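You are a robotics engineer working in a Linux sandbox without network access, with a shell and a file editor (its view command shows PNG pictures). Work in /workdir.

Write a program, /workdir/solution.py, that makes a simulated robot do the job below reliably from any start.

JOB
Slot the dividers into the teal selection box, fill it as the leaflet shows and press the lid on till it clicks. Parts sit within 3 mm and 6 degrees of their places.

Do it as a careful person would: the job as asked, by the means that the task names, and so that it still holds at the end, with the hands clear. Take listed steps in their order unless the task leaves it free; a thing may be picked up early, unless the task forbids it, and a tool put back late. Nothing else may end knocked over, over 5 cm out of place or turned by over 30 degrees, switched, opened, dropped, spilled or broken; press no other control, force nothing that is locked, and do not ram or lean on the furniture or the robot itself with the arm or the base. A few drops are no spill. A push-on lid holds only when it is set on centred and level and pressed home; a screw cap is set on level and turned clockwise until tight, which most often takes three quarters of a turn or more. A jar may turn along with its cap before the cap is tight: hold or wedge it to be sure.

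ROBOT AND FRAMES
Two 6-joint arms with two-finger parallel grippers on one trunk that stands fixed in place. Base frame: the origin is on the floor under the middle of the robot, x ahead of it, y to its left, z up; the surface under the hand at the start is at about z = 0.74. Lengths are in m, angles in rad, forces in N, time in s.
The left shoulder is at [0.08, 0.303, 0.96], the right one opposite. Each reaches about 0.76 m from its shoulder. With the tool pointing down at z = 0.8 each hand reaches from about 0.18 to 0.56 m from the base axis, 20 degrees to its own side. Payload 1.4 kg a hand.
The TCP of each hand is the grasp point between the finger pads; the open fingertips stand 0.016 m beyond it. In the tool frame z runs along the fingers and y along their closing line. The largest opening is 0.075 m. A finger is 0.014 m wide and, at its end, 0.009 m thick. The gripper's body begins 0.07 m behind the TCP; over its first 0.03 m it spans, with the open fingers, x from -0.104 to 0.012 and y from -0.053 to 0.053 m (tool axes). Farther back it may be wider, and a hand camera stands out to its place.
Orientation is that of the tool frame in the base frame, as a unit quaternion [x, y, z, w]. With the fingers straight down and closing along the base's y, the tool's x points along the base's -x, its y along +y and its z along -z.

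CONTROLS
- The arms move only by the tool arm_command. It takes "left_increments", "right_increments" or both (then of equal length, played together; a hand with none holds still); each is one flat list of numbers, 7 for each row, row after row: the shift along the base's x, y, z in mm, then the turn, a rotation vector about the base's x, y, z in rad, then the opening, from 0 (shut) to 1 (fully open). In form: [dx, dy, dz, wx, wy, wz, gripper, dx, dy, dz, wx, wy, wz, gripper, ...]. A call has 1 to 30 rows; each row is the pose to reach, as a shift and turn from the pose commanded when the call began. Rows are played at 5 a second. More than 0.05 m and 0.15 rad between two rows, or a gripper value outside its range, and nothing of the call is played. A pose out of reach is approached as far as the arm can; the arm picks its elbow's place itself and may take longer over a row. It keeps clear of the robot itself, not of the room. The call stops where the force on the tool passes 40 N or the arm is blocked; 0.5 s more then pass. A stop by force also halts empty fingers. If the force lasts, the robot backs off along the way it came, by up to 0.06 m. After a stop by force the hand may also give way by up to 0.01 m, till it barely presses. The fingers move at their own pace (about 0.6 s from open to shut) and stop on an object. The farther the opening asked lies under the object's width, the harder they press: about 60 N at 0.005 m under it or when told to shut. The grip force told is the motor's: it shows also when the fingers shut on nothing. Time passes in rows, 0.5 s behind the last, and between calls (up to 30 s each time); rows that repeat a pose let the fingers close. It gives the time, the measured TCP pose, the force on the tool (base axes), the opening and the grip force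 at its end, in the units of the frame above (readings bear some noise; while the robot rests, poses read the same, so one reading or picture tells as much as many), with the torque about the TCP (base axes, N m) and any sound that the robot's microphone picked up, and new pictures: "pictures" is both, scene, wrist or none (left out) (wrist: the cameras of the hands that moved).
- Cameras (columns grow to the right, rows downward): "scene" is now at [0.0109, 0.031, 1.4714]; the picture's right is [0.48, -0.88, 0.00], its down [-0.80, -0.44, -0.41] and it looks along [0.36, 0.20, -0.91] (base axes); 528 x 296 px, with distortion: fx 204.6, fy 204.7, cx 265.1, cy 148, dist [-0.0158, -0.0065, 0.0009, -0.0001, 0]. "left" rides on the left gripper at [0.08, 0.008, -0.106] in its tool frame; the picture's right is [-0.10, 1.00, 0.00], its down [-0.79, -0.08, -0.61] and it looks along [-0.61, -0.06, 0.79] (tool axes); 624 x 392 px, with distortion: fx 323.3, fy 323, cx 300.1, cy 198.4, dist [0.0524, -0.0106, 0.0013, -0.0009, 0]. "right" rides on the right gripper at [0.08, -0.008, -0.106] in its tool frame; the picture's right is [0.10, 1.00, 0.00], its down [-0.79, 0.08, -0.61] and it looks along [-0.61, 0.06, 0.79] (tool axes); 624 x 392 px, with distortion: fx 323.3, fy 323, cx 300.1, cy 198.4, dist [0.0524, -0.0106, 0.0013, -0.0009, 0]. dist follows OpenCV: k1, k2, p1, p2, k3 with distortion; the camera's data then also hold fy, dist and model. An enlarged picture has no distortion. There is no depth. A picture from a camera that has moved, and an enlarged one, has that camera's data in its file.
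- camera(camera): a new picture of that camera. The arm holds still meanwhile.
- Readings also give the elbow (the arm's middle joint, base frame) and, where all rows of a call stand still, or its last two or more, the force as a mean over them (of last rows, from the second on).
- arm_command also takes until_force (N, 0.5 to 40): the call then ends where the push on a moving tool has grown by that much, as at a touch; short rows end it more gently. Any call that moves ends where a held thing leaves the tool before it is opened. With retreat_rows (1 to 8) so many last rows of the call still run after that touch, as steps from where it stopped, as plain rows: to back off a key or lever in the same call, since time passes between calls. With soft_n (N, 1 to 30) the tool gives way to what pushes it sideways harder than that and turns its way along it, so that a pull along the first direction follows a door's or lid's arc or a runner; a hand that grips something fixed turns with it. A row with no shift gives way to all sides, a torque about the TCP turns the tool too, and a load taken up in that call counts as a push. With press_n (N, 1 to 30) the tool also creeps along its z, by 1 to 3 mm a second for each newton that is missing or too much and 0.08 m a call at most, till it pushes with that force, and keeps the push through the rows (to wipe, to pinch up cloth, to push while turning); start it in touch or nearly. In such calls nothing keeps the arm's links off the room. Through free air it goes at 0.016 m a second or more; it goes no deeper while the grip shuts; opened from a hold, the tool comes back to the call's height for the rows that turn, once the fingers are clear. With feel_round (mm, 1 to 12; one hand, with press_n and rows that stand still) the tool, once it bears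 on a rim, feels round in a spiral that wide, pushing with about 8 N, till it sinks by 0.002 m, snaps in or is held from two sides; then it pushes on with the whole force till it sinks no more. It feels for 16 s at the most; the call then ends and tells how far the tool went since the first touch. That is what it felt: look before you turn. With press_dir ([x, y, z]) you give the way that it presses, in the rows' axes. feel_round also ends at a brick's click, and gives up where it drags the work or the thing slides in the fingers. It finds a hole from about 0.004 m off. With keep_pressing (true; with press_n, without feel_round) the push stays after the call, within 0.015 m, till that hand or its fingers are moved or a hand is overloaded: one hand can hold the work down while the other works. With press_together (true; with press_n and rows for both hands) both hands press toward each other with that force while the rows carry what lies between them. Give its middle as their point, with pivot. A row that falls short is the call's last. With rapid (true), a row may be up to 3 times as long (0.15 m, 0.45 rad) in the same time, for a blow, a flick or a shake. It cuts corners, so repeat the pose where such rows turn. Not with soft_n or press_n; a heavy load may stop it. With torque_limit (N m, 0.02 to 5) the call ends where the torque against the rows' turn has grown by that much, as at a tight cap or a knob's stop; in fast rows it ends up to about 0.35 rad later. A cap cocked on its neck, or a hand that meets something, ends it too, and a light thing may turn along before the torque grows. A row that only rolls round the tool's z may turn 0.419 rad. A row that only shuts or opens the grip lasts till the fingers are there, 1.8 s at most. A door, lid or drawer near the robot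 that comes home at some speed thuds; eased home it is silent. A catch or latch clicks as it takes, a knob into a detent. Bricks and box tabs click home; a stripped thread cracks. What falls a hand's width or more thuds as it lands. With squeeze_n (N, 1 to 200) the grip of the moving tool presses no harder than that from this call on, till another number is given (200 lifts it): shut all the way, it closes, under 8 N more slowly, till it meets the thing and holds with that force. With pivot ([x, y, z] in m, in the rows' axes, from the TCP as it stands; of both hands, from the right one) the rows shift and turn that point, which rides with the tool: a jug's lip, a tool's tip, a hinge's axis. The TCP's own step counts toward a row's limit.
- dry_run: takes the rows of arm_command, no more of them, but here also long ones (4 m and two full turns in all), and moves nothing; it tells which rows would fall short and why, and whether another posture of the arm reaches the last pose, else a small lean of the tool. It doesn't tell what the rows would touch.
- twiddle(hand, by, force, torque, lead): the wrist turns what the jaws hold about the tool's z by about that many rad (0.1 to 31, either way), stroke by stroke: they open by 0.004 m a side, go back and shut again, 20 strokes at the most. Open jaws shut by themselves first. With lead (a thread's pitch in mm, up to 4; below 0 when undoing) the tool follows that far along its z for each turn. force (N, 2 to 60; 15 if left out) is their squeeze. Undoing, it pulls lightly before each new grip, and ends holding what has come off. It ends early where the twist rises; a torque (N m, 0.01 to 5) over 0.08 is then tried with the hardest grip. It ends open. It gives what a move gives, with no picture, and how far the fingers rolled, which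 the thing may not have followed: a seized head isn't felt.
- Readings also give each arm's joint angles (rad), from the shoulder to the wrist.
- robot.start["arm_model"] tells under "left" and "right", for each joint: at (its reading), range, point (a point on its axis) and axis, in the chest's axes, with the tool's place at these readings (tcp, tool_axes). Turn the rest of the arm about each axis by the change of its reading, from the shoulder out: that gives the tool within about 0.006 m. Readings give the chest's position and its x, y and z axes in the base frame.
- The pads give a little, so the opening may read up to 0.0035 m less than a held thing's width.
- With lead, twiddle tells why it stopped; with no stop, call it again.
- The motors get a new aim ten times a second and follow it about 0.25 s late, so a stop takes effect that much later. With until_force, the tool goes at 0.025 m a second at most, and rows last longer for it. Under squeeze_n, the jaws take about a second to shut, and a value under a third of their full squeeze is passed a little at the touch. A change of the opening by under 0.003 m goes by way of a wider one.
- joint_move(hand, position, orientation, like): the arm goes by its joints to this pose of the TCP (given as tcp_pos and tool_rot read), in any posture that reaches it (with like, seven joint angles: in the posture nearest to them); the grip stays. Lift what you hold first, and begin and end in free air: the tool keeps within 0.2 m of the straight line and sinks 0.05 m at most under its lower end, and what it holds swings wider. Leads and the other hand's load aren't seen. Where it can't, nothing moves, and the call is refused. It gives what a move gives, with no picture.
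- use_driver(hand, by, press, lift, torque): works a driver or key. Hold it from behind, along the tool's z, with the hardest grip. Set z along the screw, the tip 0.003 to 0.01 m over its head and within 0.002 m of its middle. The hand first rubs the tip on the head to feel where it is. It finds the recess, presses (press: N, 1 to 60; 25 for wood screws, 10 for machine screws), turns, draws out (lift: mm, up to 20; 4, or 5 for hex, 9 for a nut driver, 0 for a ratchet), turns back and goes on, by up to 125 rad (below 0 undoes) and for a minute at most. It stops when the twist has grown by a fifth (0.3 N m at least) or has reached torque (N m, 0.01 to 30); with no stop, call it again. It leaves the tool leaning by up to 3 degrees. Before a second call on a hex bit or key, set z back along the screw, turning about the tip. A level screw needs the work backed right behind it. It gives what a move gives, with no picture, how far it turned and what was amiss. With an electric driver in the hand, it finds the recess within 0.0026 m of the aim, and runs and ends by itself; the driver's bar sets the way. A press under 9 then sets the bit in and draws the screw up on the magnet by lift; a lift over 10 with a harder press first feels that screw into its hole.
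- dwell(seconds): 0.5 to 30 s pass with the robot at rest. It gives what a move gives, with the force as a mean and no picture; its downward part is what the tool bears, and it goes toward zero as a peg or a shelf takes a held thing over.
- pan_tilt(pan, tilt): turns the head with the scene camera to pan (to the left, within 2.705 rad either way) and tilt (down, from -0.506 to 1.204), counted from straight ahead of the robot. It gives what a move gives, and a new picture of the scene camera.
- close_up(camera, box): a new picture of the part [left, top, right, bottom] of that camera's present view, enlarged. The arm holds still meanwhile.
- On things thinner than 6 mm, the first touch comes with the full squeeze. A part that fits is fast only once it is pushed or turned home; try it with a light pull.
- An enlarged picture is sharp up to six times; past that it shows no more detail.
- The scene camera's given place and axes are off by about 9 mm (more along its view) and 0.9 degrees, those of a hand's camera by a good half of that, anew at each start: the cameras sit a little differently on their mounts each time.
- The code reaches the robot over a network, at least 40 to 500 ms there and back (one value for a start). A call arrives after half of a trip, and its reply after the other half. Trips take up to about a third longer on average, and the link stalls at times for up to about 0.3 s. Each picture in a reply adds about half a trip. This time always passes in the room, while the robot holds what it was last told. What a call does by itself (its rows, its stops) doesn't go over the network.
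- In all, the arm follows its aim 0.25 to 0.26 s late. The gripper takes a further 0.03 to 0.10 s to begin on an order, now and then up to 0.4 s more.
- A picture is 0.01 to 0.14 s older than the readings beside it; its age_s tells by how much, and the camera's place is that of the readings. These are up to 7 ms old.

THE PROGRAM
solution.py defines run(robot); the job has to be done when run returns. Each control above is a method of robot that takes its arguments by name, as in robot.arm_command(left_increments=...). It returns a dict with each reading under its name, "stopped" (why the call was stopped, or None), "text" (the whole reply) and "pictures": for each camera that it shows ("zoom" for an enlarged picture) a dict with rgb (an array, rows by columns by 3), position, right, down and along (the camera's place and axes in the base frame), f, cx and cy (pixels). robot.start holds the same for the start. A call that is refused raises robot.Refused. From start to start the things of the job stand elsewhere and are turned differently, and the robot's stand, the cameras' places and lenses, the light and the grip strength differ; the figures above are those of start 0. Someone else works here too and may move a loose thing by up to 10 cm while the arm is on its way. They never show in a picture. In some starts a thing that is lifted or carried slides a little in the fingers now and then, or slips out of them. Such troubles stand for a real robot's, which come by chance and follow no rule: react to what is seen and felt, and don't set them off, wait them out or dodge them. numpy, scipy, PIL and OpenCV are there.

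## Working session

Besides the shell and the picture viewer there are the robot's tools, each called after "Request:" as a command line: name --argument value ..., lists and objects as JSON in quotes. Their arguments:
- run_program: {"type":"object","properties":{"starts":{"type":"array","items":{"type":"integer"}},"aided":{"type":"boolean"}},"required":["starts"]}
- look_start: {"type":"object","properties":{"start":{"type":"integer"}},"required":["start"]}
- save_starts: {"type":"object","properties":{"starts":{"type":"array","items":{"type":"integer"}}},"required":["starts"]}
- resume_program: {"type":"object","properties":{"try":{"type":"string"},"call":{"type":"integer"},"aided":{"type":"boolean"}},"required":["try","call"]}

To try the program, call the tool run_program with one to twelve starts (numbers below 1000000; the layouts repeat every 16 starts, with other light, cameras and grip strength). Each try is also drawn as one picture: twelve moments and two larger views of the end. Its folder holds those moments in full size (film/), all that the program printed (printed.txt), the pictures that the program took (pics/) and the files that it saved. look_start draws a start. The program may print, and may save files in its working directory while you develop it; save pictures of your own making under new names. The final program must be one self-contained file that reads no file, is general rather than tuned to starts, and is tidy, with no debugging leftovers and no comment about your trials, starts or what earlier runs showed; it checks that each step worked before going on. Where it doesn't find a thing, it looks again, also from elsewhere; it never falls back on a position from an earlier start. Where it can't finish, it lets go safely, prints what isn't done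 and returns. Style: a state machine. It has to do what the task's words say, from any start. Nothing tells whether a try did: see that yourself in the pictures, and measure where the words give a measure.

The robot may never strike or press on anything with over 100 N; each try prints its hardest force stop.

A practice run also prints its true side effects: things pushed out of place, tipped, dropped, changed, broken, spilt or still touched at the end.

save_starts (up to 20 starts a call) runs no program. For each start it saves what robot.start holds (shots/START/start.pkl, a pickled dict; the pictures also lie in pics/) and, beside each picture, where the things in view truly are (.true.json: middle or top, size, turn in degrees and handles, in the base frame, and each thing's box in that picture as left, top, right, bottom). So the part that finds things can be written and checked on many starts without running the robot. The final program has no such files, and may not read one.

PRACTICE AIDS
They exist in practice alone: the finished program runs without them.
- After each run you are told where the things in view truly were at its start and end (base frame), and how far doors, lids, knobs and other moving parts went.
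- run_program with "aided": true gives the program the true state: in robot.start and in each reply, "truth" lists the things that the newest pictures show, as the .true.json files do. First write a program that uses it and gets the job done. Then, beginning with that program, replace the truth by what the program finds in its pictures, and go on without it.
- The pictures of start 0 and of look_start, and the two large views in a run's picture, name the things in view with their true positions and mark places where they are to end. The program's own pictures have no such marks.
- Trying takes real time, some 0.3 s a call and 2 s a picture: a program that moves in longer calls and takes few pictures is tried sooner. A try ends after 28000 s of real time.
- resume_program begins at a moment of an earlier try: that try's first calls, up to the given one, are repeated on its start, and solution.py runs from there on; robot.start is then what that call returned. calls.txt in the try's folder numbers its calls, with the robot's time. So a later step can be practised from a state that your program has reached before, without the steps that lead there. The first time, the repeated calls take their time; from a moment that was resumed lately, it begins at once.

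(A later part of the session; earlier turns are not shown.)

```bash
cd /workdir; cat build.sh; cat s/a_geo.py s/b_view.py s/c_parts.py
```

```text
#!/bin/bash
# build.sh [extra files]: dev build with debugging
cd /workdir/s; cat a_geo.py b_view.py c_parts.py c2_find.py d_arm.py y_dbg.py "$@" > ../solution.py
from collections import Counter, namedtuple
from contextlib import suppress
from functools import cached_property, partial

import cv2
import numpy as np
from scipy.ndimage import gaussian_filter1d, map_coordinates, maximum_filter
from scipy.spatial.transform import Rotation

X, Y, Z = np.eye(3)
MM = 0.001


# ---------------------------------------------------------------- geometry

def turn(w):
    return cv2.Rodrigues(np.asarray(w, float))[0]


def turn_vector(R):
    return Rotation.from_matrix(R).as_rotvec()


def frame(p=(0, 0, 0), R=None):
    T = np.eye(4)
    T[:3, 3] = p
    if R is not None:
        T[:3, :3] = R
    return T


def level(p, yaw=0.0):
    return frame(p, turn(Z * yaw))


def inverse(T):
    return frame(-T[:3, :3].T @ T[:3, 3], T[:3, :3].T)


def apply(T, points):
    return np.asarray(points, float) @ T[:3, :3].T + T[:3, 3]


def from_twist(v):
    return frame(v[:3], turn(v[3:]))


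def to_twist(T):
    return np.r_[T[:3, 3], turn_vector(T[:3, :3])]


def raised(T, height):
    return frame(Z * height) @ T


def yaw_of(T):
    return np.arctan2(T[1, 0], T[0, 0])


def wrap(angle, period=2 * np.pi):
    return (angle + period / 2) % period - period / 2


def unit(v):
    return v / np.maximum(np.linalg.norm(v, axis=-1, keepdims=True), 1e-12)


def skew(v):
    return np.cross(np.eye(3), v)


def spread(*sigmas):
    return np.diag(np.square(np.hstack(sigmas)))


def hand_down(p, yaw=0.0, pitch=0.0):
    """Tool pose with the fingers down; pitch leans them away from the hand's camera."""
    return frame(p, turn(Z * yaw) @ turn(-Y * pitch) @ np.diag([-1.0, 1.0, -1.0]))


# ---------------------------------------------------------------- pictures and edge fitting

TEAL, DUSKY = np.array([-1.0, 0.5, 0.5]), np.array([-1.0, 0.3, 0.3])
LIGHT = np.array([0.4, 0.3, 0.3])


class View:
    """A picture with its lens, its place in the world and the pixels hidden by the hand."""

    def __init__(self, picture):
        self.picture = picture
        self.rgb = np.asarray(picture["rgb"], np.float32)
        self.size = np.array(self.rgb.shape[1::-1])
        axes = np.array([picture["right"], picture["down"], picture["along"]]).T
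        self.pose = frame(picture["position"], Rotation.from_matrix(axes).as_matrix())
        self.focal = np.array([picture["f"], picture.get("fy", picture["f"])])
        self.centre = np.array([picture["cx"], picture["cy"]])
        self.dist = np.array(picture.get("dist", np.zeros(5)), float)
        self.hidden = np.zeros(self.rgb.shape[:2], np.uint8)

    @cached_property
    def slopes(self):
        soft = cv2.GaussianBlur(self.rgb, (0, 0), 1.2)
        return np.stack(np.gradient(soft, axis=(1, 0)), -1)

    @cached_property
    def tints(self):
        """Redness, yellowness and lightness in logarithms, less the picture's colour cast."""
        tints = np.log(self.rgb + 10) @ np.float32([[1, 0, 1 / 3], [-1, 1, 1 / 3], [0, -1, 1 / 3]])
        hues, grey = tints[::4, ::4, :2].reshape(-1, 2), np.zeros(2)
        for radius in (0.25, 0.15, 0.1):
            near = np.linalg.norm(hues - grey, axis=1) < radius
            grey = np.median(hues[near], 0) if near.any() else grey
        return tints - np.float32([*grey, 0])

    def project(self, points):
        """Pixels of points that are given in the camera's frame."""
        depth = np.maximum(points[..., 2], 1e-3)
        x, y = (np.clip(points[..., i] / depth, -1.6, 1.6) for i in (0, 1))
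        k1, k2, p1, p2, k3 = self.dist
        r2 = x * x + y * y
        k = 1 + r2 * (k1 + r2 * (k2 + r2 * k3))
        bent = [x * k + 2 * p1 * x * y + p2 * (r2 + 2 * x * x), y * k + p1 * (r2 + 2 * y * y) + 2 * p2 * x * y]
        return np.stack(bent, -1) * self.focal + self.centre

    def pixels(self, world_points):
        return self.project(apply(inverse(self.pose), world_points))

    def colours(self, uv):
        where = [uv[..., 1], uv[..., 0]]
        return np.stack([map_coordinates(self.rgb[..., c], where, order=1, mode="nearest") for c in range(3)], -1)

    def tints_at(self, world_points):
        """The tints at those of some points that the picture shows."""
        uv = self.pixels(world_points)
        where = uv[self.shows(uv)].T[::-1]
        return np.stack([map_coordinates(self.tints[..., c], where, order=1) for c in range(3)], -1)

    def shows(self, uv):
        cell = np.clip(np.round(uv).astype(int), 0, self.size - 1)
        inside = np.all((uv > 3) & (uv < self.size - 4), -1)
        return inside & (self.hidden[cell[..., 1], cell[..., 0]] == 0)

    def hide(self, points, margin):
        """Mark the outline of points in the camera's frame as hidden."""
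        hull = cv2.convexHull(np.round(self.project(points)).astype(np.int32))
        cv2.fillConvexPoly(self.hidden, hull, 1)
        cv2.polylines(self.hidden, [hull], True, 1, 2 * margin + 1)


class Edge:
    """Points along an edge of a model. Going outward the picture drops in `tone`, changes in any
    way if that is None, or has a thin bright line in it if `line` is set."""

    def __init__(self, points, along, outward, tone=None, least=2.5, line=False, span=1.5):
        self.points = points
        self.along, self.outward = (np.broadcast_to(v, points.shape) for v in (along, outward))
        self.tone, self.least, self.line, self.span = tone, least, line, span

    def pictured(self, view, T):
        """The points that a view shows, their pixels, and the ways along and out across the edge."""
        uv = view.project(apply(T, self.points))
        seen = view.shows(uv)
        points, uv = self.points[seen], uv[seen]
        along = unit(view.project(apply(T, points + self.along[seen] * 1e-4)) - uv)
        across = along[:, ::-1] * [1, -1]
        outward = view.project(apply(T, points + self.outward[seen] * 1e-4)) - uv
        return points, uv, along, across * np.where(np.sum(across * outward, 1) < 0, -1, 1)[:, None]


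def steps_to(span, step):
    count = int(round(span / step))
    return np.arange(-count, count + 1) * step


def search(view, T, model, *ranges):
    """The pose near T at which a model's edges stand out best. The ranges are (axis, values),
    with the axes of a twist: 0 to 2 shift and 3 to 5 turn."""
    grids = [[np.zeros(1)] * 3, [np.zeros(1)] * 3]
    for axis, values in ranges:
        grids[axis // 3][axis % 3] = values
    shifts, spins = (np.stack(np.meshgrid(*grid), -1).reshape(-1, 3) for grid in grids)
    best = (-np.inf, T)
    for spin in spins:
        turned = T @ frame(R=turn(spin))
        votes, count = np.zeros(len(shifts)), 10
        for edge in model(inverse(turned)[:3, 3]):
            points, _, _, across = edge.pictured(view, turned)
            uv = view.project(apply(turned, points) + (shifts @ T[:3, :3].T)[:, None])
            cell = np.clip(np.round(uv).astype(int), 0, view.size - 1)
            slope = np.einsum("spcd,pd->spc", view.slopes[cell[..., 1], cell[..., 0]], across)
            strength = np.linalg.norm(slope, axis=2) if edge.tone is None else -slope @ edge.tone
            votes += np.sum(view.shows(uv) * strength / (np.abs(strength) + 3 * edge.least), 1)
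            count += len(points)
        if votes.max() / count > best[0]:
            best = (votes.max() / count, T @ frame(shifts[np.argmax(votes)], turn(spin)))
    return best[1]


def trace(view, T, edge, reach):
    """Look for an edge within `reach` pixels of where the model's pose T puts it."""
    points, uv, along, across = edge.pictured(view, T)
    steps = np.arange(-reach - 4, reach + 4.1, 0.5)
    grid = uv[:, None] + steps[:, None] * across[:, None]
    strip = np.mean([view.colours(grid + k * along[:, None]) for k in np.arange(-edge.span, edge.span + 0.1, 1.5)], 0)
    if edge.line:
        strength = -4 * gaussian_filter1d(strip @ edge.tone, 2.4, axis=1, order=2)
    else:
        slope = 2 * gaussian_filter1d(strip, 1.5, axis=1, order=1)
        strength = np.linalg.norm(slope, axis=2) if edge.tone is None else -slope @ edge.tone
    left, mid, right = strength[:, 7:-9], strength[:, 8:-8], strength[:, 9:-7]
    peaks = mid * ((mid >= left) & (mid > right) & (mid > edge.least))
    best = np.argmax(peaks / (1 + (steps[8:-8] / reach) ** 2), 1)
    rows = np.arange(len(points))
    a, b, c = left[rows, best], mid[rows, best], right[rows, best]
    offset = steps[8:-8][best] + np.clip(0.25 * (a - c) / np.minimum(a - 2 * b + c, -1e-6), -0.5, 0.5)
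    hits = uv + offset[:, None] * across
    found = (peaks[rows, best] > 0) & view.shows(hits)
    return points[found], hits[found], across[found], len(points)


class Fit:
    """Pose T of a model in a camera's frame, from its edges and from an expected pose with the
    covariance `doubt`. `share` is the part of the visible edge points that agree with it."""

    def __init__(self, view, model, expected, doubt, guess, reaches):
        self.T = expected if guess is None else guess
        self.doubt, self.share, self.count = doubt, 0.0, 0
        prior = np.linalg.inv(doubt)
        for reach in reaches:
            traces = [trace(view, self.T, edge, reach) for edge in model(inverse(self.T)[:3, 3])]
            if sum(len(t[0]) for t in traces) < 6:
                self.share, self.count = 0.0, 0
                break
            points, hits, across = (np.concatenate([t[i] for t in traces]) for i in range(3))
            scale = max(reach / 4, 0.5)

            def misses(T):
                return np.sum((view.project(apply(T, points)) - hits) * across, 1)

            for _ in range(4):
                miss = misses(self.T)
                J = np.array([misses(self.T @ from_twist(d)) - miss for d in 1e-6 * np.eye(6)]).T / 1e-6
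                weight = 1 / (1 + (miss / scale) ** 2) / (1 + scale ** 2)
                self.doubt = np.linalg.inv(J.T @ (J * weight[:, None]) + prior)
                pull = J.T @ (weight * miss) + prior @ to_twist(inverse(expected) @ self.T)
                self.T = self.T @ from_twist(-self.doubt @ pull)
            self.count = int(np.sum(np.abs(misses(self.T)) < 1.0))
            self.share = self.count / sum(t[3] for t in traces)
        self.shift = to_twist(inverse(expected) @ self.T)
        self.surprise = float(np.sqrt(self.shift @ prior @ self.shift))


def best_fit(view, model, expected, doubt, guesses=(None,), reaches=(8, 4, 2.5, 2)):
    """The fit, from one of several first guesses, that the most edge points agree with."""
    fit = max((Fit(view, model, expected, doubt, guess, reaches) for guess in guesses), key=lambda fit: fit.count)
    dbg_fit(view, fit, model)  #DBG
    return fit


# ---------------------------------------------------------------- the parts and the fingers

TABLE = 0.74
SIDES = np.array([X, Y, -X, -Y])

# The box's frame lies in the middle of its rim, at the rim's top.
BOX_TOP = TABLE + 45 * MM
BOX_HALF, RIM_RADIUS, BOX_DEPTH = 81 * MM, 1.5 * MM, 35.5 * MM
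SLOT, CELL = 26 * MM, 52.3 * MM
DIVIDER = np.array([155, 3, 22]) * MM
BROWNIE, BROWNIE_HEIGHT = 40 * MM, 30 * MM
LID_HALF = 84.3 * MM
RACK_TOP, RACKED_TOP, TRAYED_TOP = TABLE + 12 * MM, TABLE + 30 * MM, TABLE + 33.5 * MM

# A finger's edges in the tool's frame (mm); y counts outward from its pad.
FINGER_FRONT = 6.0
FINGER_OUTER = np.array([[-36, -24, -14, -6, -2, 2, 8, 14], [17.2, 12.27, 8.0, 5.81, 5.32, 4.58, 3.53, 2.48]])
FINGER_BACK = np.array([[-40, -30, -20, -10, 0, 8, 15], [-65.9, -51.4, -38.1, -29.5, -19.9, -12.9, -7.0],
                        [1.68, 2.39, 0.94, 0.43, -0.31, -0.42, -0.31]])
FINGER_TIP = 16 * MM
FULL_OPENING = 75 * MM


def finger_edges(opening):
    edges = []
    for side in (-1, 1):
        z = np.linspace(13, -35, 25)
        outer = np.c_[np.full(25, FINGER_FRONT), side * np.interp(z, *FINGER_OUTER), z]
        z = np.linspace(13, -39, 18)
        back = np.c_[np.interp(z, *FINGER_BACK[:2]), side * np.interp(z, *FINGER_BACK[::2]), z]
        pad = side * Y * opening / 2
        for points, outward in ((outer, side * Y), (back, -side * Y)):
            edges.append(Edge(points * MM + pad, unit(np.gradient(points, axis=0)), outward, least=6))
        tip = np.array([FINGER_FRONT * MM, side * MM, FINGER_TIP]) + pad
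        edges.append(Edge(np.tile(tip, (4, 1)), Y, Z, least=6))
    return edges


def box_edges(eye, tone=TEAL):
    """The rim's outline against what is not of its tone, and the light line round the floor."""
    edges = []
    for normal in SIDES:
        along = np.cross(Z, normal)
        s = np.linspace(-72, 72, 37)[:, None] * MM
        axis = normal * (BOX_HALF - RIM_RADIUS) - Z * RIM_RADIUS
        outward = unit(np.cross(axis - eye, along))
        outward *= np.sign(outward @ normal)
        beyond = eye @ normal - (BOX_HALF - RIM_RADIUS)
        if beyond < -4 * MM:
            edges.append(Edge(axis + outward * RIM_RADIUS + s * along, along, outward, tone))
        elif beyond > 4 * MM:
            edges.append(Edge(axis - outward * RIM_RADIUS + s * along, along, -outward, Y))
        if beyond < -20 * MM:
            floor = normal * 77.1 * MM - Z * 34.5 * MM + s[np.abs(np.abs(s[:, 0]) - SLOT) > 9 * MM] * along
            at_rim = floor + (eye - floor) * (-floor[:, 2:] / (eye[2] - floor[:, 2:]))
            edges.append(Edge(floor[np.abs(at_rim[:, :2]).max(1) < 76 * MM], along, normal, X, 0.8, line=True))
    return edges


def aim_at_box(view, T):
    """Turn the box's expected pose T in the camera's frame till it covers the teal patch."""
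    corners = np.array([[x, y, z] for x in (-1, 1) for y in (-1, 1) for z in (-0.4, 0)]) * BOX_HALF
    outline = np.concatenate([np.linspace(a, b, 9) for a in corners for b in corners])
    step, pad = 4, 18
    small = view.size // step
    shape = np.zeros(small[::-1] + 2 * pad, np.float32)
    cv2.fillConvexPoly(shape, cv2.convexHull(np.round(view.project(apply(T, outline)) / step + pad).astype(np.int32)), 1)
    teal = np.where(view.rgb @ TEAL > 0.12 * view.rgb[..., 1] + 3, 1.0, -1.0) * (view.hidden == 0)
    teal = cv2.resize(teal.astype(np.float32), tuple(small.tolist()), interpolation=cv2.INTER_AREA)
    best = cv2.minMaxLoc(cv2.matchTemplate(shape, teal, cv2.TM_CCORR))[3]
    du, dv = (pad - np.array(best)) * step / view.focal
    return frame(R=turn([-dv, du, 0])) @ T


def box_guesses(view, T, span):
    """Poses near T that cover the teal patch, from nearer to farther by a part `span` of the distance."""
    return [aim_at_box(view, frame(k * T[:3, 3]) @ T) for k in steps_to(span, span / 3)]


def teal_share(view, T):
    """The part of the box's rim, at the pose T in the camera's frame, that the picture shows as teal."""
    rim = np.concatenate([normal * (BOX_HALF - RIM_RADIUS) + steps_to(72 * MM, 4 * MM)[:, None] * np.cross(Z, normal) for normal in SIDES])
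    return np.sum(view.tints_at(apply(view.pose @ T, rim))[:, 0] < -0.1) / len(rim)
```

```bash
cd /workdir; cat s/c2_find.py
```

```text
def circle(radius, z, angles, centre=(0, 0), **looks):
    out = np.c_[np.cos(angles), np.sin(angles), 0 * angles]
    return Edge(out * radius + [*centre, z], np.cross(Z, out), out, **looks)


def brownie_edges(eye, kind, width=BROWNIE, boxed=False):
    """The top's far edges, the layers of the near sides and the dots; `width` is that along y."""
    edges = []
    for normal in SIDES:
        along = np.cross(Z, normal)
        s = np.linspace(-16, 16, 13)[:, None] * MM * along
        beyond = eye @ normal - BROWNIE / 2
        if beyond > 0.11 * eye[2]:
            edges += [Edge(normal * BROWNIE / 2 - Z * depth + s, along, -Z) for depth in kind.layers[:1 if boxed else 2]]
        elif beyond < 0.025 * eye[2]:
            axis = normal * (BROWNIE / 2 - 1.1 * MM) - Z * 1.1 * MM
            outward = unit(np.cross(axis - eye, along))
            outward *= np.sign(outward @ normal)
            edges.append(Edge(axis + outward * 1.1 * MM + s, along, outward, least=1.5))
    angles = np.linspace(0, 2 * np.pi, 8 if len(kind.dots) > 1 else 20, endpoint=False)
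    edges += [circle(kind.dot_radius, 0.2 * MM, angles, dot, tone=-LIGHT) for dot in kind.dots]
    for edge in edges:
        edge.points = edge.points * [1, width / BROWNIE, 1]
    return edges


def divider_edges(eye, kind, racked=False):
    """In the rack, the top's edges. Over the box, the outline, whether seen from above or side on."""
    s = np.linspace(-72, 72, 37)[:, None] * MM
    whole = s[np.abs(np.abs(s[:, 0]) - SLOT) > 5 * MM]
    half, near = DIVIDER / 2, Y * np.sign(eye[1])
    side_on = abs(eye[1]) > 0.2 * eye[2] and not racked
    inner = np.abs(whole[:, 0]) < (40 * MM if racked else 1)
    edges = []
    for part, tone in ((whole[inner], LIGHT if racked or side_on else -TEAL), (whole[~inner], None)):
        edges += [Edge(part * X - near * half[1], X, -near, tone, 4),
                  Edge(part * X + near * half[1] - Z * (0 if racked else DIVIDER[2]), X, near, tone, 4)]
    for end in (X, -X):
        facing = eye @ end > half[0]
        if side_on:
            corner = end * half[0] + near * half[1] * (-1 if facing else 1)
            edges.append(Edge(corner - Z * np.linspace(5, 17, 7)[:, None] * MM, Z, end, least=4, span=0))
        else:
            corner = end * (half[0] - MM) - Z * (DIVIDER[2] - MM if facing else MM)
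            edges.append(Edge(np.tile(corner, (4, 1)), Y, end, least=3, span=0))
    return edges


def knob_edges(eye, kind):
    """The outline of the teal knob on the clear lid; all round it there is more red."""
    heading = np.arctan2(eye[1], eye[0])
    return [circle(13.55 * MM, -0.4 * MM, heading + np.pi + np.linspace(-1.6, 1.6, 19), tone=-X),
            circle(13.85 * MM, -21 * MM, heading + np.linspace(-1.1, 1.1, 13), tone=-X)]


# The squeeze, the opening that the fingers may not pass, and the least and most opening of a sound hold.
Grip = namedtuple("Grip", "squeeze stop least most")


class Kind:
    """A kind of part, with how it is seen and gripped. A part's frame lies in the middle of its top."""

    def __init__(self, name, edges, size, turns, depth, wide, parted, grip, **looks):
        self.name, self.edges, self.size = name, edges, np.array(size)
        self.turns = [level(0, 2 * np.pi * i / turns) for i in range(turns)]
        self.depth, self.wide, self.parted = (length * MM for length in (depth, wide, parted))
        self.grip = grip
        self.__dict__.update(looks)
        self.corners = np.array([[x, y, z] for x in (-0.5, 0.5) for y in (-0.5, 0.5) for z in (0, -1)]) * self.size

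    def model(self, **options):
        return lambda eye: self.edges(eye, self, **options)

    def hand_on(self, pitch, depth=None):
        """The tool's pose, in the part's frame, for a grip that leans by `pitch`."""
        T = hand_down(0, 0, pitch)
        T[:3, 3] = Z * (6 * MM * abs(np.sin(pitch)) - (depth or self.depth)) - T[:3, :3] @ [-2 * MM, 0, FINGER_TIP]
        return T

    def nearest(self, pose, other):
        """The one among a part's like poses that is turned most nearly as another pose."""
        return max((pose @ T for T in self.turns), key=lambda T: T[:3, 0] @ other[:3, 0])


def divider(name):
    return Kind(name, divider_edges, DIVIDER, 2, depth=9, wide=22, parted=18, grip=Grip(40, 0, 1 * MM, 5 * MM))


def brownie(name, grip, layers, dot_radius, dots=((0, 0),)):
    return Kind(name, brownie_edges, (BROWNIE, BROWNIE, BROWNIE_HEIGHT), 4, depth=9, wide=55, parted=46, grip=grip,
                layers=np.array(layers) * MM, dot_radius=dot_radius * MM, dots=np.array(dots) * MM)


FUDGY, CAKEY = Grip(1.3, 32.5 * MM, 24 * MM, 38.4 * MM), Grip(1.5, 0, 24 * MM, 39.8 * MM)
NOTCH_UP, NOTCH_DOWN = divider("notch-up divider"), divider("notch-down divider")
RASPBERRY = brownie("raspberry brownie", FUDGY, (4.5, 28.9), 5.95)
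TOFFEE = brownie("toffee brownie", FUDGY, (6.4, 21), 8.95)
PISTACHIO = brownie("pistachio blondie", CAKEY, (0.9, 28.9), 2.8, [(x, y) for x in (-9, 9) for y in (-9, 9)])
LID = Kind("lid", knob_edges, (2 * LID_HALF, 2 * LID_HALF, 33 * MM), 4, depth=16, wide=45, parted=45,
           grip=Grip(40, 0, 20 * MM, 31 * MM))
DIVIDERS, BROWNIES = (NOTCH_UP, NOTCH_DOWN), (RASPBERRY, TOFFEE, PISTACHIO)


class Part:
    def __init__(self, kind, pose):
        self.kind, self.pose = kind, pose

    def distance(self, pose):
        return np.linalg.norm(self.pose[:2, 3] - pose[:2, 3])


def in_cells(kind, *cells):
    return [Part(kind, level([i * CELL, j * CELL, BROWNIE_HEIGHT - BOX_DEPTH])) for i, j in cells]


# The leaflet's steps, as places in the box's frame.
DIVIDER_TOP = -13 * MM
LEAFLET = [*(Part(NOTCH_UP, level([x, 0, DIVIDER_TOP], np.pi / 2)) for x in (SLOT, -SLOT)),
           *(Part(NOTCH_DOWN, level([0, y, DIVIDER_TOP])) for y in (SLOT, -SLOT)),
           *in_cells(RASPBERRY, (0, 0)),
           *in_cells(TOFFEE, (0, -1), (1, 0), (-1, 0), (0, 1)),
           *in_cells(PISTACHIO, (1, -1), (-1, -1), (1, 1), (-1, 1)),
           Part(LID, level(Z * 24.5 * MM))]


# ---------------------------------------------------------------- finding things

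class Plan:
    """The tints of some views, laid flat onto a level plane."""

    STEP = 1.5 * MM

    def __init__(self, views, height, low, high):
        self.views = views
        x, y = (np.arange(a, b, self.STEP) for a, b in zip(low, high))
        self.points = np.stack(np.broadcast_arrays(x[:, None], y, height), -1)
        tints, nearest = np.zeros(self.points.shape, np.float32), np.zeros(self.points.shape[:2])
        for view in views:
            uv = view.pixels(self.points).astype(np.float32)
            inward = self.inward(view, uv)
            better = inward > nearest
            tints[better] = cv2.remap(view.tints, uv[..., 0], uv[..., 1], cv2.INTER_LINEAR)[better]
            nearest[better] = inward[better]
        self.red, self.yellow, self.light = np.moveaxis(tints, 2, 0)
        self.seen = nearest > 0

    @staticmethod
    def inward(view, uv):
        return np.min(np.minimum(uv, view.size - uv), -1) * view.shows(uv)

    def best_view(self, point):
        return max(self.views, key=lambda view: self.inward(view, view.pixels(point)))

    def covers(self, part):
        cells = np.round((apply(part.pose, part.kind.corners * [1, 1, 0])[:, :2] - self.points[0, 0, :2]) / self.STEP).astype(int)
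        return np.all((cells >= 0) & (cells < self.seen.shape)) and self.seen[tuple(cells.T)].all()

    def mean(self, values, outer, inner=0.0):
        """The mean of the seen values in a ring round each point."""
        radius = np.hypot(*np.meshgrid(*[steps_to(outer, self.STEP)] * 2))
        ring = ((radius <= outer) & (radius >= inner)).astype(np.float32)
        total, weight = (cv2.filter2D(np.float32(v * self.seen), -1, ring) for v in (values, 1))
        return total / np.maximum(weight, 0.6 * ring.sum())

    def peaks(self, score, least, apart, most):
        tops = np.argwhere((score > least) & (score >= maximum_filter(score, 5)))
        found = []
        for top in sorted(map(tuple, tops), key=lambda top: -score[top]):
            if all(np.linalg.norm(self.points[top] - other) > apart for other in found):
                found.append(self.points[top])
        return found[:most]


def ramp(values, start, full):
    return np.clip((values - start) / (full - start), 0, 1)


ROUGH = spread([3 * MM] * 2, 2 * MM, [0.01] * 2, 0.06)


def confirm(view, model, pose, least, *ranges):
    """Search for a model round a pose in the world and fit it. Returns its pose, or None."""
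    guess = search(view, inverse(view.pose) @ pose, model, *ranges)
    fit = best_fit(view, model, guess, ROUGH, reaches=(4, 2.5, 2))
    dbg("confirm", pose[:3, 3] * 1000, (view.pose @ fit.T)[:3, 3] * 1000, "share %.2f n %d" % (fit.share, fit.count), lvl=3)  #DBG
    if fit.share < least or fit.count < 15:
        return None
    found = view.pose @ fit.T
    return level(found[:3, 3], yaw_of(found))


def is_iced(view, pose):
    """Whether the border of a brownie's top is of one hue."""
    border = np.concatenate([normal * 15 * MM + steps_to(14 * MM, 2 * MM)[:, None] * np.cross(Z, normal) for normal in SIDES])
    tints = view.tints_at(apply(pose, border))
    if len(tints) < 30:
        return False
    low, middle, high = np.percentile(tints[:, :2], [10, 50, 90], axis=0)
    return np.all(high - low < 0.17 + 0.2 * np.abs(middle))


def find_brownies(plan, known):
    pink = ramp(plan.red, 0.1, 0.25) * ramp(plan.yellow - 0.15 * plan.red, 0.08, -0.02)
    orange = ramp(plan.red, 0.04, 0.13) * ramp(plan.yellow, -0.03, 0.04)
    dark_dot = ramp(plan.mean(plan.light, 17 * MM, 11 * MM) - plan.mean(plan.light, 7 * MM), -0.05, 0.15)
    green = plan.yellow - 1.5 * plan.red
    specks = ramp(plan.mean(green, 2.2 * MM) - plan.mean(green, 7 * MM, 4.5 * MM), 0.06, 0.25)
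    pale = ramp(np.abs(plan.red), 0.2, 0.1)
    fours = []
    for yaw in np.arange(0, np.pi / 2, 0.13):
        shifts = [np.round(apply(level(0, yaw), [*dot, 0])[:2] / plan.STEP).astype(int) for dot in PISTACHIO.dots]
        fours.append(np.mean(np.sort([np.roll(specks, shift, (0, 1)) for shift in shifts], 0)[:3], 0))
    scores = {RASPBERRY: plan.mean(pink, 21 * MM),
              TOFFEE: plan.mean(orange, 20 * MM, 11 * MM) * dark_dot * (1 - 0.5 * plan.mean(orange, 7 * MM)),
              PISTACHIO: cv2.blur(np.max(fours, 0), (2, 2)) * plan.mean(pale, 18 * MM)}
    plan.scores = scores  #DBG
    leads = [(part.kind, part.pose[:3, 3]) for part in known if part.kind in BROWNIES and plan.covers(part)]
    leads += [(kind, point) for kind, score in scores.items() for point in plan.peaks(score, 0.4, 20 * MM, 12)]
    near, found = steps_to(9 * MM, 1.5 * MM), []
    for kind, point in leads:
        if any(part.distance(level(point)) < 30 * MM for part in found):
            continue
        view, start = plan.best_view(point), level([*point[:2], TRAYED_TOP])
        pose = confirm(view, kind.model(), start, 0.7, (0, near), (1, near), (5, np.arange(0, np.pi / 2, 0.13)))
        if pose is None:
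            continue
        as_known = any(part.kind is kind and part.distance(pose) < 8 * MM for part in known)
        if as_known or is_iced(view, pose) or confirm(view, kind.model(), pose, 0.85) is not None:
            found.append(Part(kind, pose))
    return found


def is_wood(red, yellow):
    return (red > 0.13) & (yellow > 0.17)


def racked_kind(view, pose):
    """The kind of a divider, by the two dark gaps in its top; None if it isn't cream amid wood."""
    beside = view.tints_at(apply(pose, [[x, y, -0.018] for x in steps_to(0.036, 0.006) for y in steps_to(0.018, 0.006)]))
    top = apply(pose, steps_to(40 * MM, 0.5 * MM)[:, None] * X)
    tints = view.tints_at(top)
    if len(tints) < len(top) or abs(np.median(tints[:, 0])) > 0.12 or np.mean(is_wood(*beside.T[:2])) < 0.25:
        return None
    dips = np.median(tints[:, 2]) - gaussian_filter1d(tints[:, 2], 1.5)
    gap = int(round(2 * SLOT / (0.5 * MM)))
    dbg("notch", pose[:3, 3] * 1000, "%.2f" % np.minimum(dips[:-gap], dips[gap:]).max(), lvl=3)  #DBG
    return NOTCH_UP if np.minimum(dips[:-gap], dips[gap:]).max() > 0.12 else NOTCH_DOWN


def rack_slots(plan):
    """Poses from which to search for dividers, all across each patch of wood of the rack's size."""
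    wood = np.uint8(is_wood(plan.red, plan.yellow))
    wood = cv2.morphologyEx(wood, cv2.MORPH_OPEN, np.ones((2, 2)))
    wood = cv2.morphologyEx(wood, cv2.MORPH_CLOSE, cv2.getStructuringElement(cv2.MORPH_ELLIPSE, (15, 15)))
    for outline in cv2.findContours(wood, cv2.RETR_EXTERNAL, cv2.CHAIN_APPROX_NONE)[0]:
        (column, row), sides, angle = cv2.minAreaRect(outline)
        if 55 * MM < min(sides) * plan.STEP and max(sides) * plan.STEP < 165 * MM:
            middle = plan.points[int(row), int(column)]
            eye = plan.best_view(middle).pose[:3, 3]
            middle = eye + (middle - eye) * (eye[2] - RACK_TOP) / (eye[2] - middle[2])
            for yaw in (-np.radians(angle), np.pi / 2 - np.radians(angle)):
                for across in steps_to(66 * MM, 22 * MM):
                    yield level([*middle[:2], RACKED_TOP], yaw) @ frame(Y * across)


def find_dividers(plan, known):
    """The dividers that stand in the wooden rack."""
    found = []
    for start in [*(part.pose for part in known if part.kind in DIVIDERS), *rack_slots(plan)]:
        if found and abs(found[0].pose[:3, 0] @ start[:3, 0]) < 0.7:
            continue
        view = plan.best_view(start[:3, 3])
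        pose = confirm(view, NOTCH_UP.model(racked=True), start, 0.6, (0, steps_to(12 * MM, 2 * MM)),
                       (1, steps_to(12 * MM, MM)), (5, steps_to(0.12, 0.02)))
        if pose is not None and all(abs((inverse(other.pose) @ pose)[1, 3]) > 20 * MM for other in found):
            kind = racked_kind(view, pose)
            if kind is not None:
                found.append(Part(kind, pose))
    return found


def square_lid(view, pose):
    """Turn the lid's pose till the faint lines of its rim run true along its sides; None if they nowhere clearly do."""
    along, across = steps_to(72 * MM, 2 * MM)[:, None, None], LID_HALF + np.arange(-7, 5.1, 0.5)[:, None] * MM
    bands = np.array([normal * across + np.cross(Z, normal) * along - Z * 25 * MM for normal in SIDES])
    light = cv2.GaussianBlur(view.rgb.mean(2), (0, 0), 0.7)
    poses, scores = [pose @ level(0, yaw) for yaw in steps_to(np.pi / 4, 0.009)], []
    for T in poses:
        uv = view.pixels(apply(T, bands))
        strips = map_coordinates(light, [uv[..., 1], uv[..., 0]], order=1)
        slopes = (strips[..., 2:] - strips[..., :-2]) * view.shows(uv).all(2, keepdims=True)
        scores.append(np.mean(slopes / (np.abs(slopes) + 1.5), 1).var(1).sum())
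    dbg("square lid", "%.1f deg, %.1f" % (np.degrees(steps_to(np.pi / 4, 0.009)[np.argmax(scores)]), max(scores) / (np.median(scores) + 1e-9)))  #DBG
    return poses[np.argmax(scores)] if max(scores) > 3.5 * np.median(scores) else None


def askew_knob(view, point):
    """The pose of a knob that lies tilted or raised on the line of sight to a point, or None."""
    ray, near, tilts = view.pose[:3, 3] - point, steps_to(9 * MM, 1.5 * MM), steps_to(0.3, 0.15)
    fits = []
    for height in np.arange(0, 52, 4) * MM:
        start = inverse(view.pose) @ level(point + ray * height / ray[2])
        guess = search(view, start, LID.model(), (0, near), (1, near), (3, tilts), (4, tilts))
        fits.append(best_fit(view, LID.model(), guess, spread([10 * MM] * 3, [0.12] * 2, 0.001), reaches=(4, 3, 2, 2)))
    fit = max(fits, key=lambda fit: fit.count - fit.surprise)
    dbg("askew knob", to_twist(view.pose @ fit.T) * 1000, "share %.2f n %d" % (fit.share, fit.count))  #DBG
    return view.pose @ fit.T if fit.share > 0.8 and fit.count > 20 else None


def find_lid(plan, known):
    teal = ramp(plan.red, -0.12, -0.25)
    score = plan.mean(teal, 14 * MM) - 2 * plan.mean(teal, 50 * MM, 35 * MM)
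    near = steps_to(10 * MM, 1.5 * MM)
    for point in plan.peaks(score, 0.35, 30 * MM, 4):
        view = plan.best_view(point)
        close = np.linalg.norm(view.pose[:3, 3] - point) < 0.45
        knob = confirm(view, LID.model(), level(point), 0.9 if close else 0.5, (0, near), (1, near))
        if knob is None and close:
            knob = askew_knob(view, point)
        if knob is None:
            continue
        poses = [square_lid(view, knob)]
        poses += [knob @ level(0, yaw_of(part.pose)) for part in known if part.kind is LID and part.distance(knob) < 40 * MM]
        for pose in poses:
            if pose is not None:
                return [Part(LID, pose)]
    return []


def spot_box(plan):
    """The rough pose of the large teal patch, or None."""
    teal = ramp(plan.red, -0.1, -0.22)
    for point in plan.peaks(plan.mean(teal, 90 * MM), 0.4, 0.1, 1):
        patch = np.uint8((teal > 0.5) & (np.linalg.norm(plan.points - point, axis=2) < 0.135))
        outline = max(cv2.findContours(patch, cv2.RETR_EXTERNAL, cv2.CHAIN_APPROX_NONE)[0], key=len)
        return level(point, wrap(-np.radians(cv2.minAreaRect(outline)[2]), np.pi / 2))
    return None
```

```bash
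cd /workdir; cat s/d_arm.py s/y_dbg.py
```

```text
# ---------------------------------------------------------------- the arms

JOINTS = [0, 1, 3, 4, 5, 6]
FRICTION = np.array([8.5, 26, 23, 24, 20, 15]) * 1e-3
BACKLASH = np.array([3, 1, 0, 2, 3, 1.6]) * 1e-3
WANDER = 2.5e-3
PLATE_EDGE, PLATE_TOP = 0.171, 0.856


class Halted(Exception):
    """The robot stopped a move before its end."""


def hand_parts(opening):
    """Points that outline the fingers, the gripper's body, the wrist and the camera, in the tool's frame."""
    def block(xs, ys, zs):
        return np.array([[x, y, z] for x in xs for y in ys for z in zs]) * MM

    half = opening / 2 / MM
    fingers = [np.concatenate([block((7, -8 - 0.9 * (16 - z)), (side * half, side * (half + 3 + 0.38 * (16 - z))), [z])
                               for z in range(16, -71, -8)]) for side in (-1, 1)]
    body = min(half + 35, 53)
    return fingers + [block((12, -104), (-body, body), (-75, -105)), block((-6, -82), (-36, 36), (-105, -230)),
                      block((66, 108), (-26, 26), (-94, -138)), np.r_[block([88], (-16, 16), [-120]), block([0], (-16, 16), [-200])]]


BULK = np.clip(np.concatenate(hand_parts(60 * MM)), [-1, -58 * MM, -1], [1, 58 * MM, 1])


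def clearance(T):
    """How far a hand at a pose keeps from the plate that carries the arms."""
    points = apply(T, BULK)
    return np.min(points[points[:, 2] < PLATE_TOP, 0], initial=1.0) - PLATE_EDGE


class Chain:
    """An arm's kinematics as the motors read them."""

    def __init__(self, start, side):
        model, chest = start["arm_model"][side], np.array(start["chest position"])
        self.home = np.array(model["at"])[JOINTS]
        self.points = np.array(model["point"])[JOINTS] + chest
        self.axes = unit(np.array(model["axis"], float)[JOINTS])
        self.limits = np.array(model["range"])[JOINTS]
        self.tool = frame(model["tcp"] + chest, Rotation.from_matrix(np.array(model["tool_axes"]).T).as_matrix())

    def forward(self, q):
        """The tool's pose and its Jacobian."""
        R, p, axes, points = np.eye(3), np.zeros(3), [], []
        for axis, point, angle in zip(self.axes, self.points, q - self.home):
            axes.append(R @ axis)
            points.append(R @ point + p)
            R = R @ turn(axis * angle)
            p = points[-1] - R @ point
        T = frame(p, R) @ self.tool
        return T, np.vstack([np.cross(axes, T[:3, 3] - points).T, np.transpose(axes)])

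    def seed(self, T):
        heading = np.arctan2(*(T[1::-1, 3] - self.points[0, 1::-1]))
        return np.array([heading, 1.0, 1.2, 0.9, np.pi / 2, wrap(heading - np.arctan2(-T[0, 1], T[1, 1]))])

    def solve(self, T, q=None):
        q = self.seed(T) if q is None else q.copy()
        for _ in range(25):
            F, J = self.forward(q)
            miss = np.r_[T[:3, 3] - F[:3, 3], turn_vector(T[:3, :3] @ F[:3, :3].T)]
            if np.abs(miss).max() < 1e-5:
                break
            step = np.linalg.solve(J.T @ J + 1e-5 * np.eye(6), J.T @ miss)
            q += step * min(1, 0.4 / np.abs(step).max())
        return np.r_[q[:5], wrap(q[5])]


class Arm:
    """One arm. A Kalman filter, fed by the hand's camera, tells where the tool truly is for a
    reading. Moves lead each joint by its friction and droop, which are learnt on the way."""

    def __init__(self, robot, side):
        self.robot, self.side = robot, side
        self.chain = Chain(robot.start, side)
        self.leads = np.array([-FRICTION, FRICTION])
        self.read(robot.start)
        self.aim = None
        self.opening = FULL_OPENING
        self.sense = np.zeros(6)
        read_tool = frame(robot.start[side + "_tcp_pos"], Rotation.from_quat(robot.start[side + "_tool_rot"]).as_matrix())
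        self.mount = inverse(read_tool) @ View(robot.start["pictures"][side]).pose
        # Errors: joint zeros, their passing part, backlash, droop, the arm's foot and the tool.
        self.errors = np.r_[np.zeros(12), -BACKLASH, np.zeros(18)]
        self.doubt = spread([0.03] * 6, [WANDER] * 6, [0.0015] * 6, [0.03] * 6,
                            [0.015] * 3, [0.025] * 3, [0.002] * 3, [0.01] * 3)
        self.last_look = self.q

    def read(self, reply):
        self.q = np.array(reply[self.side + "_joint angles"])[JOINTS]
        self.width = reply[self.side + "_grip_width"]
        self.pinch = reply[self.side + "_finger_force"]
        self.torque = np.array(reply[self.side + "_ft_torque"])
        self.heard = reply.get("text", "")
        self.force = np.array(reply[self.side + "_contact_force"])  #DBG

    # -- where the tool truly is

    def model(self, q, sense):
        """The tool's true pose at a reading, and its derivative by the errors."""
        lever = self.chain.forward(q)[1][2]
        terms = np.hstack([np.eye(6), np.eye(6), np.diag(sense), np.diag(lever)])
        T, J = self.chain.forward(q + terms @ self.errors[:24])
        foot = self.chain.points[0]
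        T = frame(foot) @ from_twist(self.errors[24:30]) @ frame(-foot) @ T @ from_twist(self.errors[30:])
        by_foot = np.eye(6)
        by_foot[:3, 3:] = -skew(T[:3, 3] - foot)
        return T, np.hstack([J @ terms, by_foot, np.kron(np.eye(2), T[:3, :3])])

    @property
    def pose(self):
        return self.model(self.q, self.sense)[0]

    def joints_for(self, T, sense=np.zeros(6), q=None, rounds=3):
        q = self.chain.solve(T) if q is None else q
        for _ in range(rounds):
            q = self.chain.solve(T @ inverse(self.model(q, sense)[0]) @ self.chain.forward(q)[0], q)
        return q

    def strain(self, T):
        """A cost for a pose, which grows as the elbow stretches and is infinite out of reach."""
        q = self.joints_for(T, rounds=1)
        slack = np.min([q - self.chain.limits[:, 0], self.chain.limits[:, 1] - q])
        miss = np.abs(to_twist(inverse(T) @ self.model(q, np.zeros(6))[0])).max()
        if miss > 0.015 or slack < 0.06 or q[2] < 0.7 or clearance(self.chain.forward(q)[0]) < 0:
            return np.inf
        return 1.2 * max(0.0, 1.15 - q[2]) + 3 * max(0.0, 0.9 - q[2])

    def reaches(self, T):
        return self.strain(T) < np.inf

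    # -- seeing

    def look(self):
        view = View(self.robot.camera(camera=self.side)["pictures"][self.side])
        view.reading = (self.q, self.sense.copy())
        view.pose = self.pose @ self.mount
        self.hide_hand(view, self.width)
        return view

    def hide_hand(self, view, width):
        view.hidden[:] = 0
        eye = inverse(self.mount)
        edges = finger_edges(width)
        for finger in (edges[:3], edges[3:]):
            points = np.concatenate([edge.points for edge in finger])
            inner = np.c_[np.full(2, FINGER_FRONT * MM), np.full(2, points[-1, 1]), [FINGER_TIP, -0.05]]
            base = [FINGER_FRONT * MM, points[-1, 1] + np.sign(points[-1, 1]) * 34 * MM, -0.07]
            for part in (points[points[:, 2] > -0.008], np.r_[points[points[:, 2] < 0.0], [base]]):
                view.hide(apply(eye, np.r_[part, inner]), 4)
        view.hidden[int(0.8 * view.size[1]):] = 1

    def hide_in(self, view):
        """Mark this hand in another camera's view."""
        for points in hand_parts(self.width):
            view.hide(apply(inverse(view.pose) @ self.pose, points), 2)

    def find_mount(self, views):
        """Place the camera on the hand by the open fingers' outline in the mean of some pictures."""
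        mean = View({**views[0].picture, "rgb": np.mean([view.rgb for view in views], 0)})
        mean.hidden[int(0.79 * mean.size[1]):] = 1
        edges = finger_edges(FULL_OPENING)
        points = np.concatenate([e.points for e in edges])
        side = np.concatenate([e.outward[:, 1] for e in edges])
        slope = cv2.Sobel(cv2.GaussianBlur(mean.rgb.mean(2), (0, 0), 2), cv2.CV_32F, 1, 0)
        shifts = np.stack(np.meshgrid(*[np.arange(-10, 10.1, 1.0) * MM] * 3), -1).reshape(-1, 3)
        eye = inverse(self.mount)
        uv = mean.project(apply(eye, points + shifts[:, None]))
        votes = np.clip(map_coordinates(slope, [uv[..., 1], uv[..., 0]], order=0, mode="nearest") * side, -20, 60)
        guess = eye @ frame(shifts[np.argmax(votes.sum(1))])
        doubt = spread([5 * MM] * 3, [0.008] * 3)
        fit = best_fit(mean, lambda _: edges, eye, doubt, [guess], (6, 4, 2.5, 2))
        dbg("mount", self.side, fit.shift * 1000, "share %.2f" % fit.share)  #DBG
        if fit.share > 0.5:
            self.mount = inverse(fit.T)
        return fit.share > 0.5

    def measure(self, view, pose, model, free, least, guesses=(None,), reaches=(8, 4, 2.5, 2)):
        """Fit a thing that is expected at `pose`, give or take the covariance `free`.
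        A good fit also corrects the arm's errors. Returns the thing's pose, or None."""
        q, sense = view.reading
        fade = np.ones(36)
        fade[6:12] = np.exp(-np.linalg.norm(q - self.last_look) / 0.3)
        self.errors, self.last_look = self.errors * fade, q
        self.doubt = self.doubt * np.outer(fade, fade) + np.diag(1 - fade ** 2) * WANDER ** 2
        tool, H = self.model(q, sense)
        carry = np.eye(6)
        carry[:3, 3:] = -skew(pose[:3, 3] - tool[:3, 3])
        H = np.kron(np.eye(2), pose[:3, :3].T) @ carry @ H
        doubt = H @ self.doubt @ H.T + free + spread([0.15 * MM] * 3, [0.0015] * 3)
        fit = best_fit(view, model, inverse(tool @ self.mount) @ pose, doubt, guesses, reaches)
        self.last_fit = fit  #DBG
        if fit.share < least or fit.surprise > 8:
            return None
        gain = self.doubt @ H.T @ np.linalg.inv(doubt)
        self.errors = self.errors - gain @ fit.shift
        self.doubt = self.doubt - gain @ (doubt - fit.doubt) @ gain.T
        view.pose = self.model(q, sense)[0] @ self.mount
        return pose @ from_twist(free @ np.linalg.solve(doubt, fit.shift))

    # -- moving

    def resync(self):
        """Command the pose that is read, so that the commanded pose is known again."""
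        self.aim = self.chain.forward(self.q)[0]
        with suppress(self.robot.Refused):
            self.read(self.robot.joint_move(hand=self.side, position=self.aim[:3, 3].tolist(),
                                            orientation=Rotation.from_matrix(self.aim[:3, :3]).as_quat().tolist(),
                                            like=np.insert(self.q, 2, 0).tolist()))

    def play(self, aims, opening=None, **options):
        """Play joint aims, one a row."""
        if opening is not None:
            self.opening = opening
        if self.aim is None:
            self.resync()
        rows, last = [], self.aim
        for q in aims:
            T = self.chain.forward(q)[0]
            T[0, 3] -= min(clearance(T), 0.0)
            shift, spin = T[:3, 3] - last[:3, 3], turn_vector(T[:3, :3] @ last[:3, :3].T)
            parts = int(max(np.linalg.norm(shift) / 0.048, np.linalg.norm(spin) / 0.145)) + 1
            rows += [frame(last[:3, 3] + shift * k, turn(spin * k) @ last[:3, :3]) for k in np.arange(1, parts + 1) / parts]
            last = T
        for first in range(0, len(rows), 30):
            batch = rows[first:first + 30]
            numbers = [np.r_[(T[:3, 3] - self.aim[:3, 3]) / MM, turn_vector(T[:3, :3] @ self.aim[:3, :3].T),
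                             np.clip(self.opening / FULL_OPENING, 0, 1)] for T in batch]
            reply = self.robot.arm_command(**{self.side + "_increments": np.ravel(numbers).tolist()},
                                           pictures="none", **options)
            self.read(reply)
            self.aim = batch[-1]
            dbg_reply(self, reply)  #DBG
            if reply["stopped"] or "approached as far" in reply["text"]:
                self.aim = None
                raise Halted(reply["stopped"] or "out of reach")

    def lead(self, sense):
        """By how much the aims must lead the readings for the joints to slide in a sense."""
        return self.leads.mean(0) + sense * np.ptp(self.leads, axis=0) / 2

    def follow(self, path, rate, hold=1, **options):
        """Make the joints follow a path of readings; learn at a rate from where they end."""
        path = np.array(path)
        steps = gaussian_filter1d(np.diff(np.r_[[self.q], path], axis=0), 0.8, axis=0, mode="nearest")
        senses = np.clip(steps * len(path) / 0.002, -1, 1)
        for sense in senses:
            self.sense = np.where(np.abs(sense) > 0.9, np.sign(sense), self.sense)
        aims = list(path + self.lead(senses))
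        self.play(aims + aims[-1:] * hold, **options)
        nominal = np.array([-FRICTION, FRICTION])
        self.leads += rate * (path[-1] - self.q) * (senses[-1] * [[-1], [1]] > 0.9)
        self.leads = nominal + np.clip(self.leads - nominal, -0.9 * FRICTION, 0.9 * FRICTION)
        dbg("follow", self.side, (self.q - path[-1]) * 1000, "leads", np.round(self.leads * 1000).astype(int).tolist(), lvl=3)  #DBG

    def go(self, T, pace=0.03, **options):
        """Move to a true pose, to within a few millimetres. The joints turn evenly, and so does the height change."""
        goal = self.joints_for(T)
        ends = [self.chain.forward(q)[0] for q in (self.q, goal)]
        count = int(max(np.linalg.norm(ends[1][:3, 3] - ends[0][:3, 3]), np.abs(goal - self.q).max() / 3) / pace) + 2
        path = []
        for part in np.arange(1, count + 1) / count:
            part = (part + np.sin(np.pi * part / 2) ** 2) / 2
            q = self.q + (goal - self.q) * part
            between = self.chain.forward(q)[0]
            between[2, 3] = ends[0][2, 3] + (ends[1][2, 3] - ends[0][2, 3]) * part
            path.append(self.chain.solve(between, q))
        self.follow(path, 0.3, **options)

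    def line(self, T, pace=0.003, rate=0.6, **options):
        """Move the tool slowly along a straight line to a true pose."""
        start = self.pose
        gap = to_twist(inverse(start) @ T)
        count = int(max(np.linalg.norm(gap[:3]), 0.1 * np.linalg.norm(gap[3:])) / pace) + 2
        change = self.joints_for(T, self.sense, self.q) - self.q
        sense = np.where(np.abs(change) > 0.004, np.sign(change), self.sense)
        path, q = [], self.q
        for part in np.arange(1, count + 1) / count:
            q = self.joints_for(start @ from_twist(gap * part), sense, q, rounds=2)
            path.append(q)
        self.follow(path, rate, **options)

    def trim(self, T, within=0.5 * MM, most=20 * MM):
        """Take up a small miss in x, y and heading with the wrist, whose joints slip in the finest steps."""
        for attempt in range(6):
            pose, J = self.model(self.q, self.sense)
            miss = np.r_[(T - pose)[:2, 3], turn_vector(T[:3, :3] @ pose[:3, :3].T)[2]]
            dbg("trim", miss * 1000, lvl=3)  #DBG
            if not within * (1 + attempt / 5) < np.linalg.norm(miss * [1, 1, 0.07]) < most:
                break
            step = np.r_[0, 0, 0, np.linalg.solve(J[np.ix_([0, 1, 5], [3, 4, 5])], miss)]
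            sense = np.where(np.abs(step) > 0.0015, np.sign(step), self.sense)
            step = (step - self.errors[12:18] * (sense - self.sense)) * (np.abs(step) > 0.0015)
            self.follow([self.q + np.sign(step) * np.maximum(0.85 * np.abs(step), 0.002)], 0.7, hold=2)

    def grip(self, opening, rows=4, **options):
        """Work the fingers, or press, with the joints at ease."""
        self.play([self.q + self.lead(0)] * rows, opening, **options)

    def clasp(self, grip):
        """Close the fingers, and wait till they rest on what is between them."""
        for attempt in range(7):
            before = self.width
            with suppress(Halted):
                self.grip(grip.stop, 3, squeeze_n=grip.squeeze + 0.15 * max(0, attempt - 1))
                dbg("clasp %.1f/%.1f" % (self.width * 1000, self.pinch), lvl=2)  #DBG
                if abs(self.width - before) < 0.4 * MM and self.width < grip.most:
                    return

    def holds(self, grip):
        return grip.least < self.width < grip.most + 3 * MM and (self.width > grip.stop + 1.5 * MM or self.pinch > 1.5)


import pickle, os, time
np.set_printoptions(precision=1, suppress=True, linewidth=200)
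DBG = dict(level=0, n=0, draw=True, call=0, log=[])
def dbg(*a, lvl=1):
    s = ' '.join(str(x) for x in a)
    with open('dbg.txt', 'a') as f: f.write('%d %s\n' % (DBG['call'], s))
    if lvl <= DBG['level']: print(DBG['call'], s)
def dbg_reply(arm, r):
    extra = [l for l in r['text'].split('\n') if not l.startswith(('left_', 'right_', 'chest', 'head', 'clock', 'left joints', 'right joints', 'truth'))]
    if extra or r['stopped']: dbg('  !', r['stopped'], extra)
def dbg_fit(view, fit, model):
    if not DBG['draw']: return
    im = np.clip(view.rgb[..., ::-1], 0, 255).astype(np.uint8).copy()
    im[view.hidden > 0] = im[view.hidden > 0] * 0.8 + np.array([0, 0, 20])
    im = cv2.resize(im, None, fx=2, fy=2, interpolation=cv2.INTER_CUBIC)
    for e in model(inverse(fit.T)[:3, 3]):
        if not len(e.points): continue
        for p in view.project(apply(fit.T, e.points)):
            cv2.circle(im, tuple(np.round(p * 2 + 0.5).astype(int).tolist()), 1, (0, 0, 255), -1)
        P, h, a, n = trace(view, fit.T, e, 2)
        m = np.abs(np.sum((view.project(apply(fit.T, P)) - h) * a, 1)) < 1
        for p in h[m]:
            cv2.circle(im, tuple(np.round(p * 2 + 0.5).astype(int).tolist()), 1, (0, 255, 0), -1)
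    DBG['n'] += 1
    cv2.putText(im, 'share %.2f n %d' % (fit.share, fit.count), (5, 760), 0, 0.8, (0, 255, 255), 2)
    cv2.imwrite('fit%03d_%03d.jpg' % (DBG['call'], DBG['n']), im, [cv2.IMWRITE_JPEG_QUALITY, 80])
def dbg_keep(tag, **k):
    DBG['log'].append((DBG['call'], tag, pickle.loads(pickle.dumps(k))))
class Counted:
    def __init__(s, r): s._r = r; s.truth = {}
    def __getattr__(s, n):
        f = getattr(s._r, n)
        if not callable(f) or isinstance(f, type): return f
        def g(**k):
            DBG['call'] += 1
            r = f(**k)
            if 'left_finger_force' in r or 'right_finger_force' in r: s.last = r
            return r
        return g
def dbg_save():
    pickle.dump(DBG['log'], open('keep.pkl', 'wb'))
def dbg_state(job):
    d = dict(job.__dict__); d.pop('robot'); d['move'] = None; d['holding'] = False; d['scene'] = (job.scene.picture, job.scene.pose)
    d['arms'] = [{k: v for k, v in a.__dict__.items() if k not in ('robot', 'chain', 'last_fit')} | {'chain': a.chain.__dict__} for a in job.arms]
    d['busy'] = job.busy and job.busy.side
    d['loose'] = [(p.kind.name, p.pose) for p in job.loose]; d['placed'] = [(LEAFLET.index(p), m.arm.side, m.place, m.pitch) for p, m in job.placed.items()]; d['audited'] = set(); d['fresh_start'] = None
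    pickle.dump(d, open('state%03d.pkl' % DBG['call'], 'wb'))
def dbg_resume(robot, path):
    d = pickle.load(open(path, 'rb')); job = Job.__new__(Job); job.__dict__.update(d); job.robot = robot; job.arms = []
    for a in d['arms']:
        arm = Arm.__new__(Arm); arm.__dict__.update(a); arm.robot = robot; arm.chain = Chain.__new__(Chain); arm.chain.__dict__.update(a['chain']); arm.aim = None
        job.arms.append(arm)
    r = robot.dwell(seconds=0.5)
    for arm in job.arms: arm.read(r)
    job.busy = next((a for a in job.arms if a.side == d['busy']), None)
    job.scene = View(d['scene'][0]); job.scene.pose = d['scene'][1]
    kinds = {p.kind.name: p.kind for p in LEAFLET}
    job.loose = [Part(kinds[n], T) for n, T in d['loose']]; job.placed = {}; job.fresh_start = job.survey
    for e in d['placed']:
        i, side, place, pitch = e if isinstance(e, tuple) else (e, 'left', job.box, 0)
        m = Move(job.arms[side == 'right'], LEAFLET[i], place, place, pitch); m.goal = LEAFLET[i]; job.placed[LEAFLET[i]] = m
    return job

def dbg_run(job, state):
    import traceback
    try:
        job.run(state)
    except Exception as e:
        dbg(traceback.format_exc()); print('CRASH', repr(e), traceback.extract_tb(e.__traceback__)[-1][1:3])
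    dbg_save()
```

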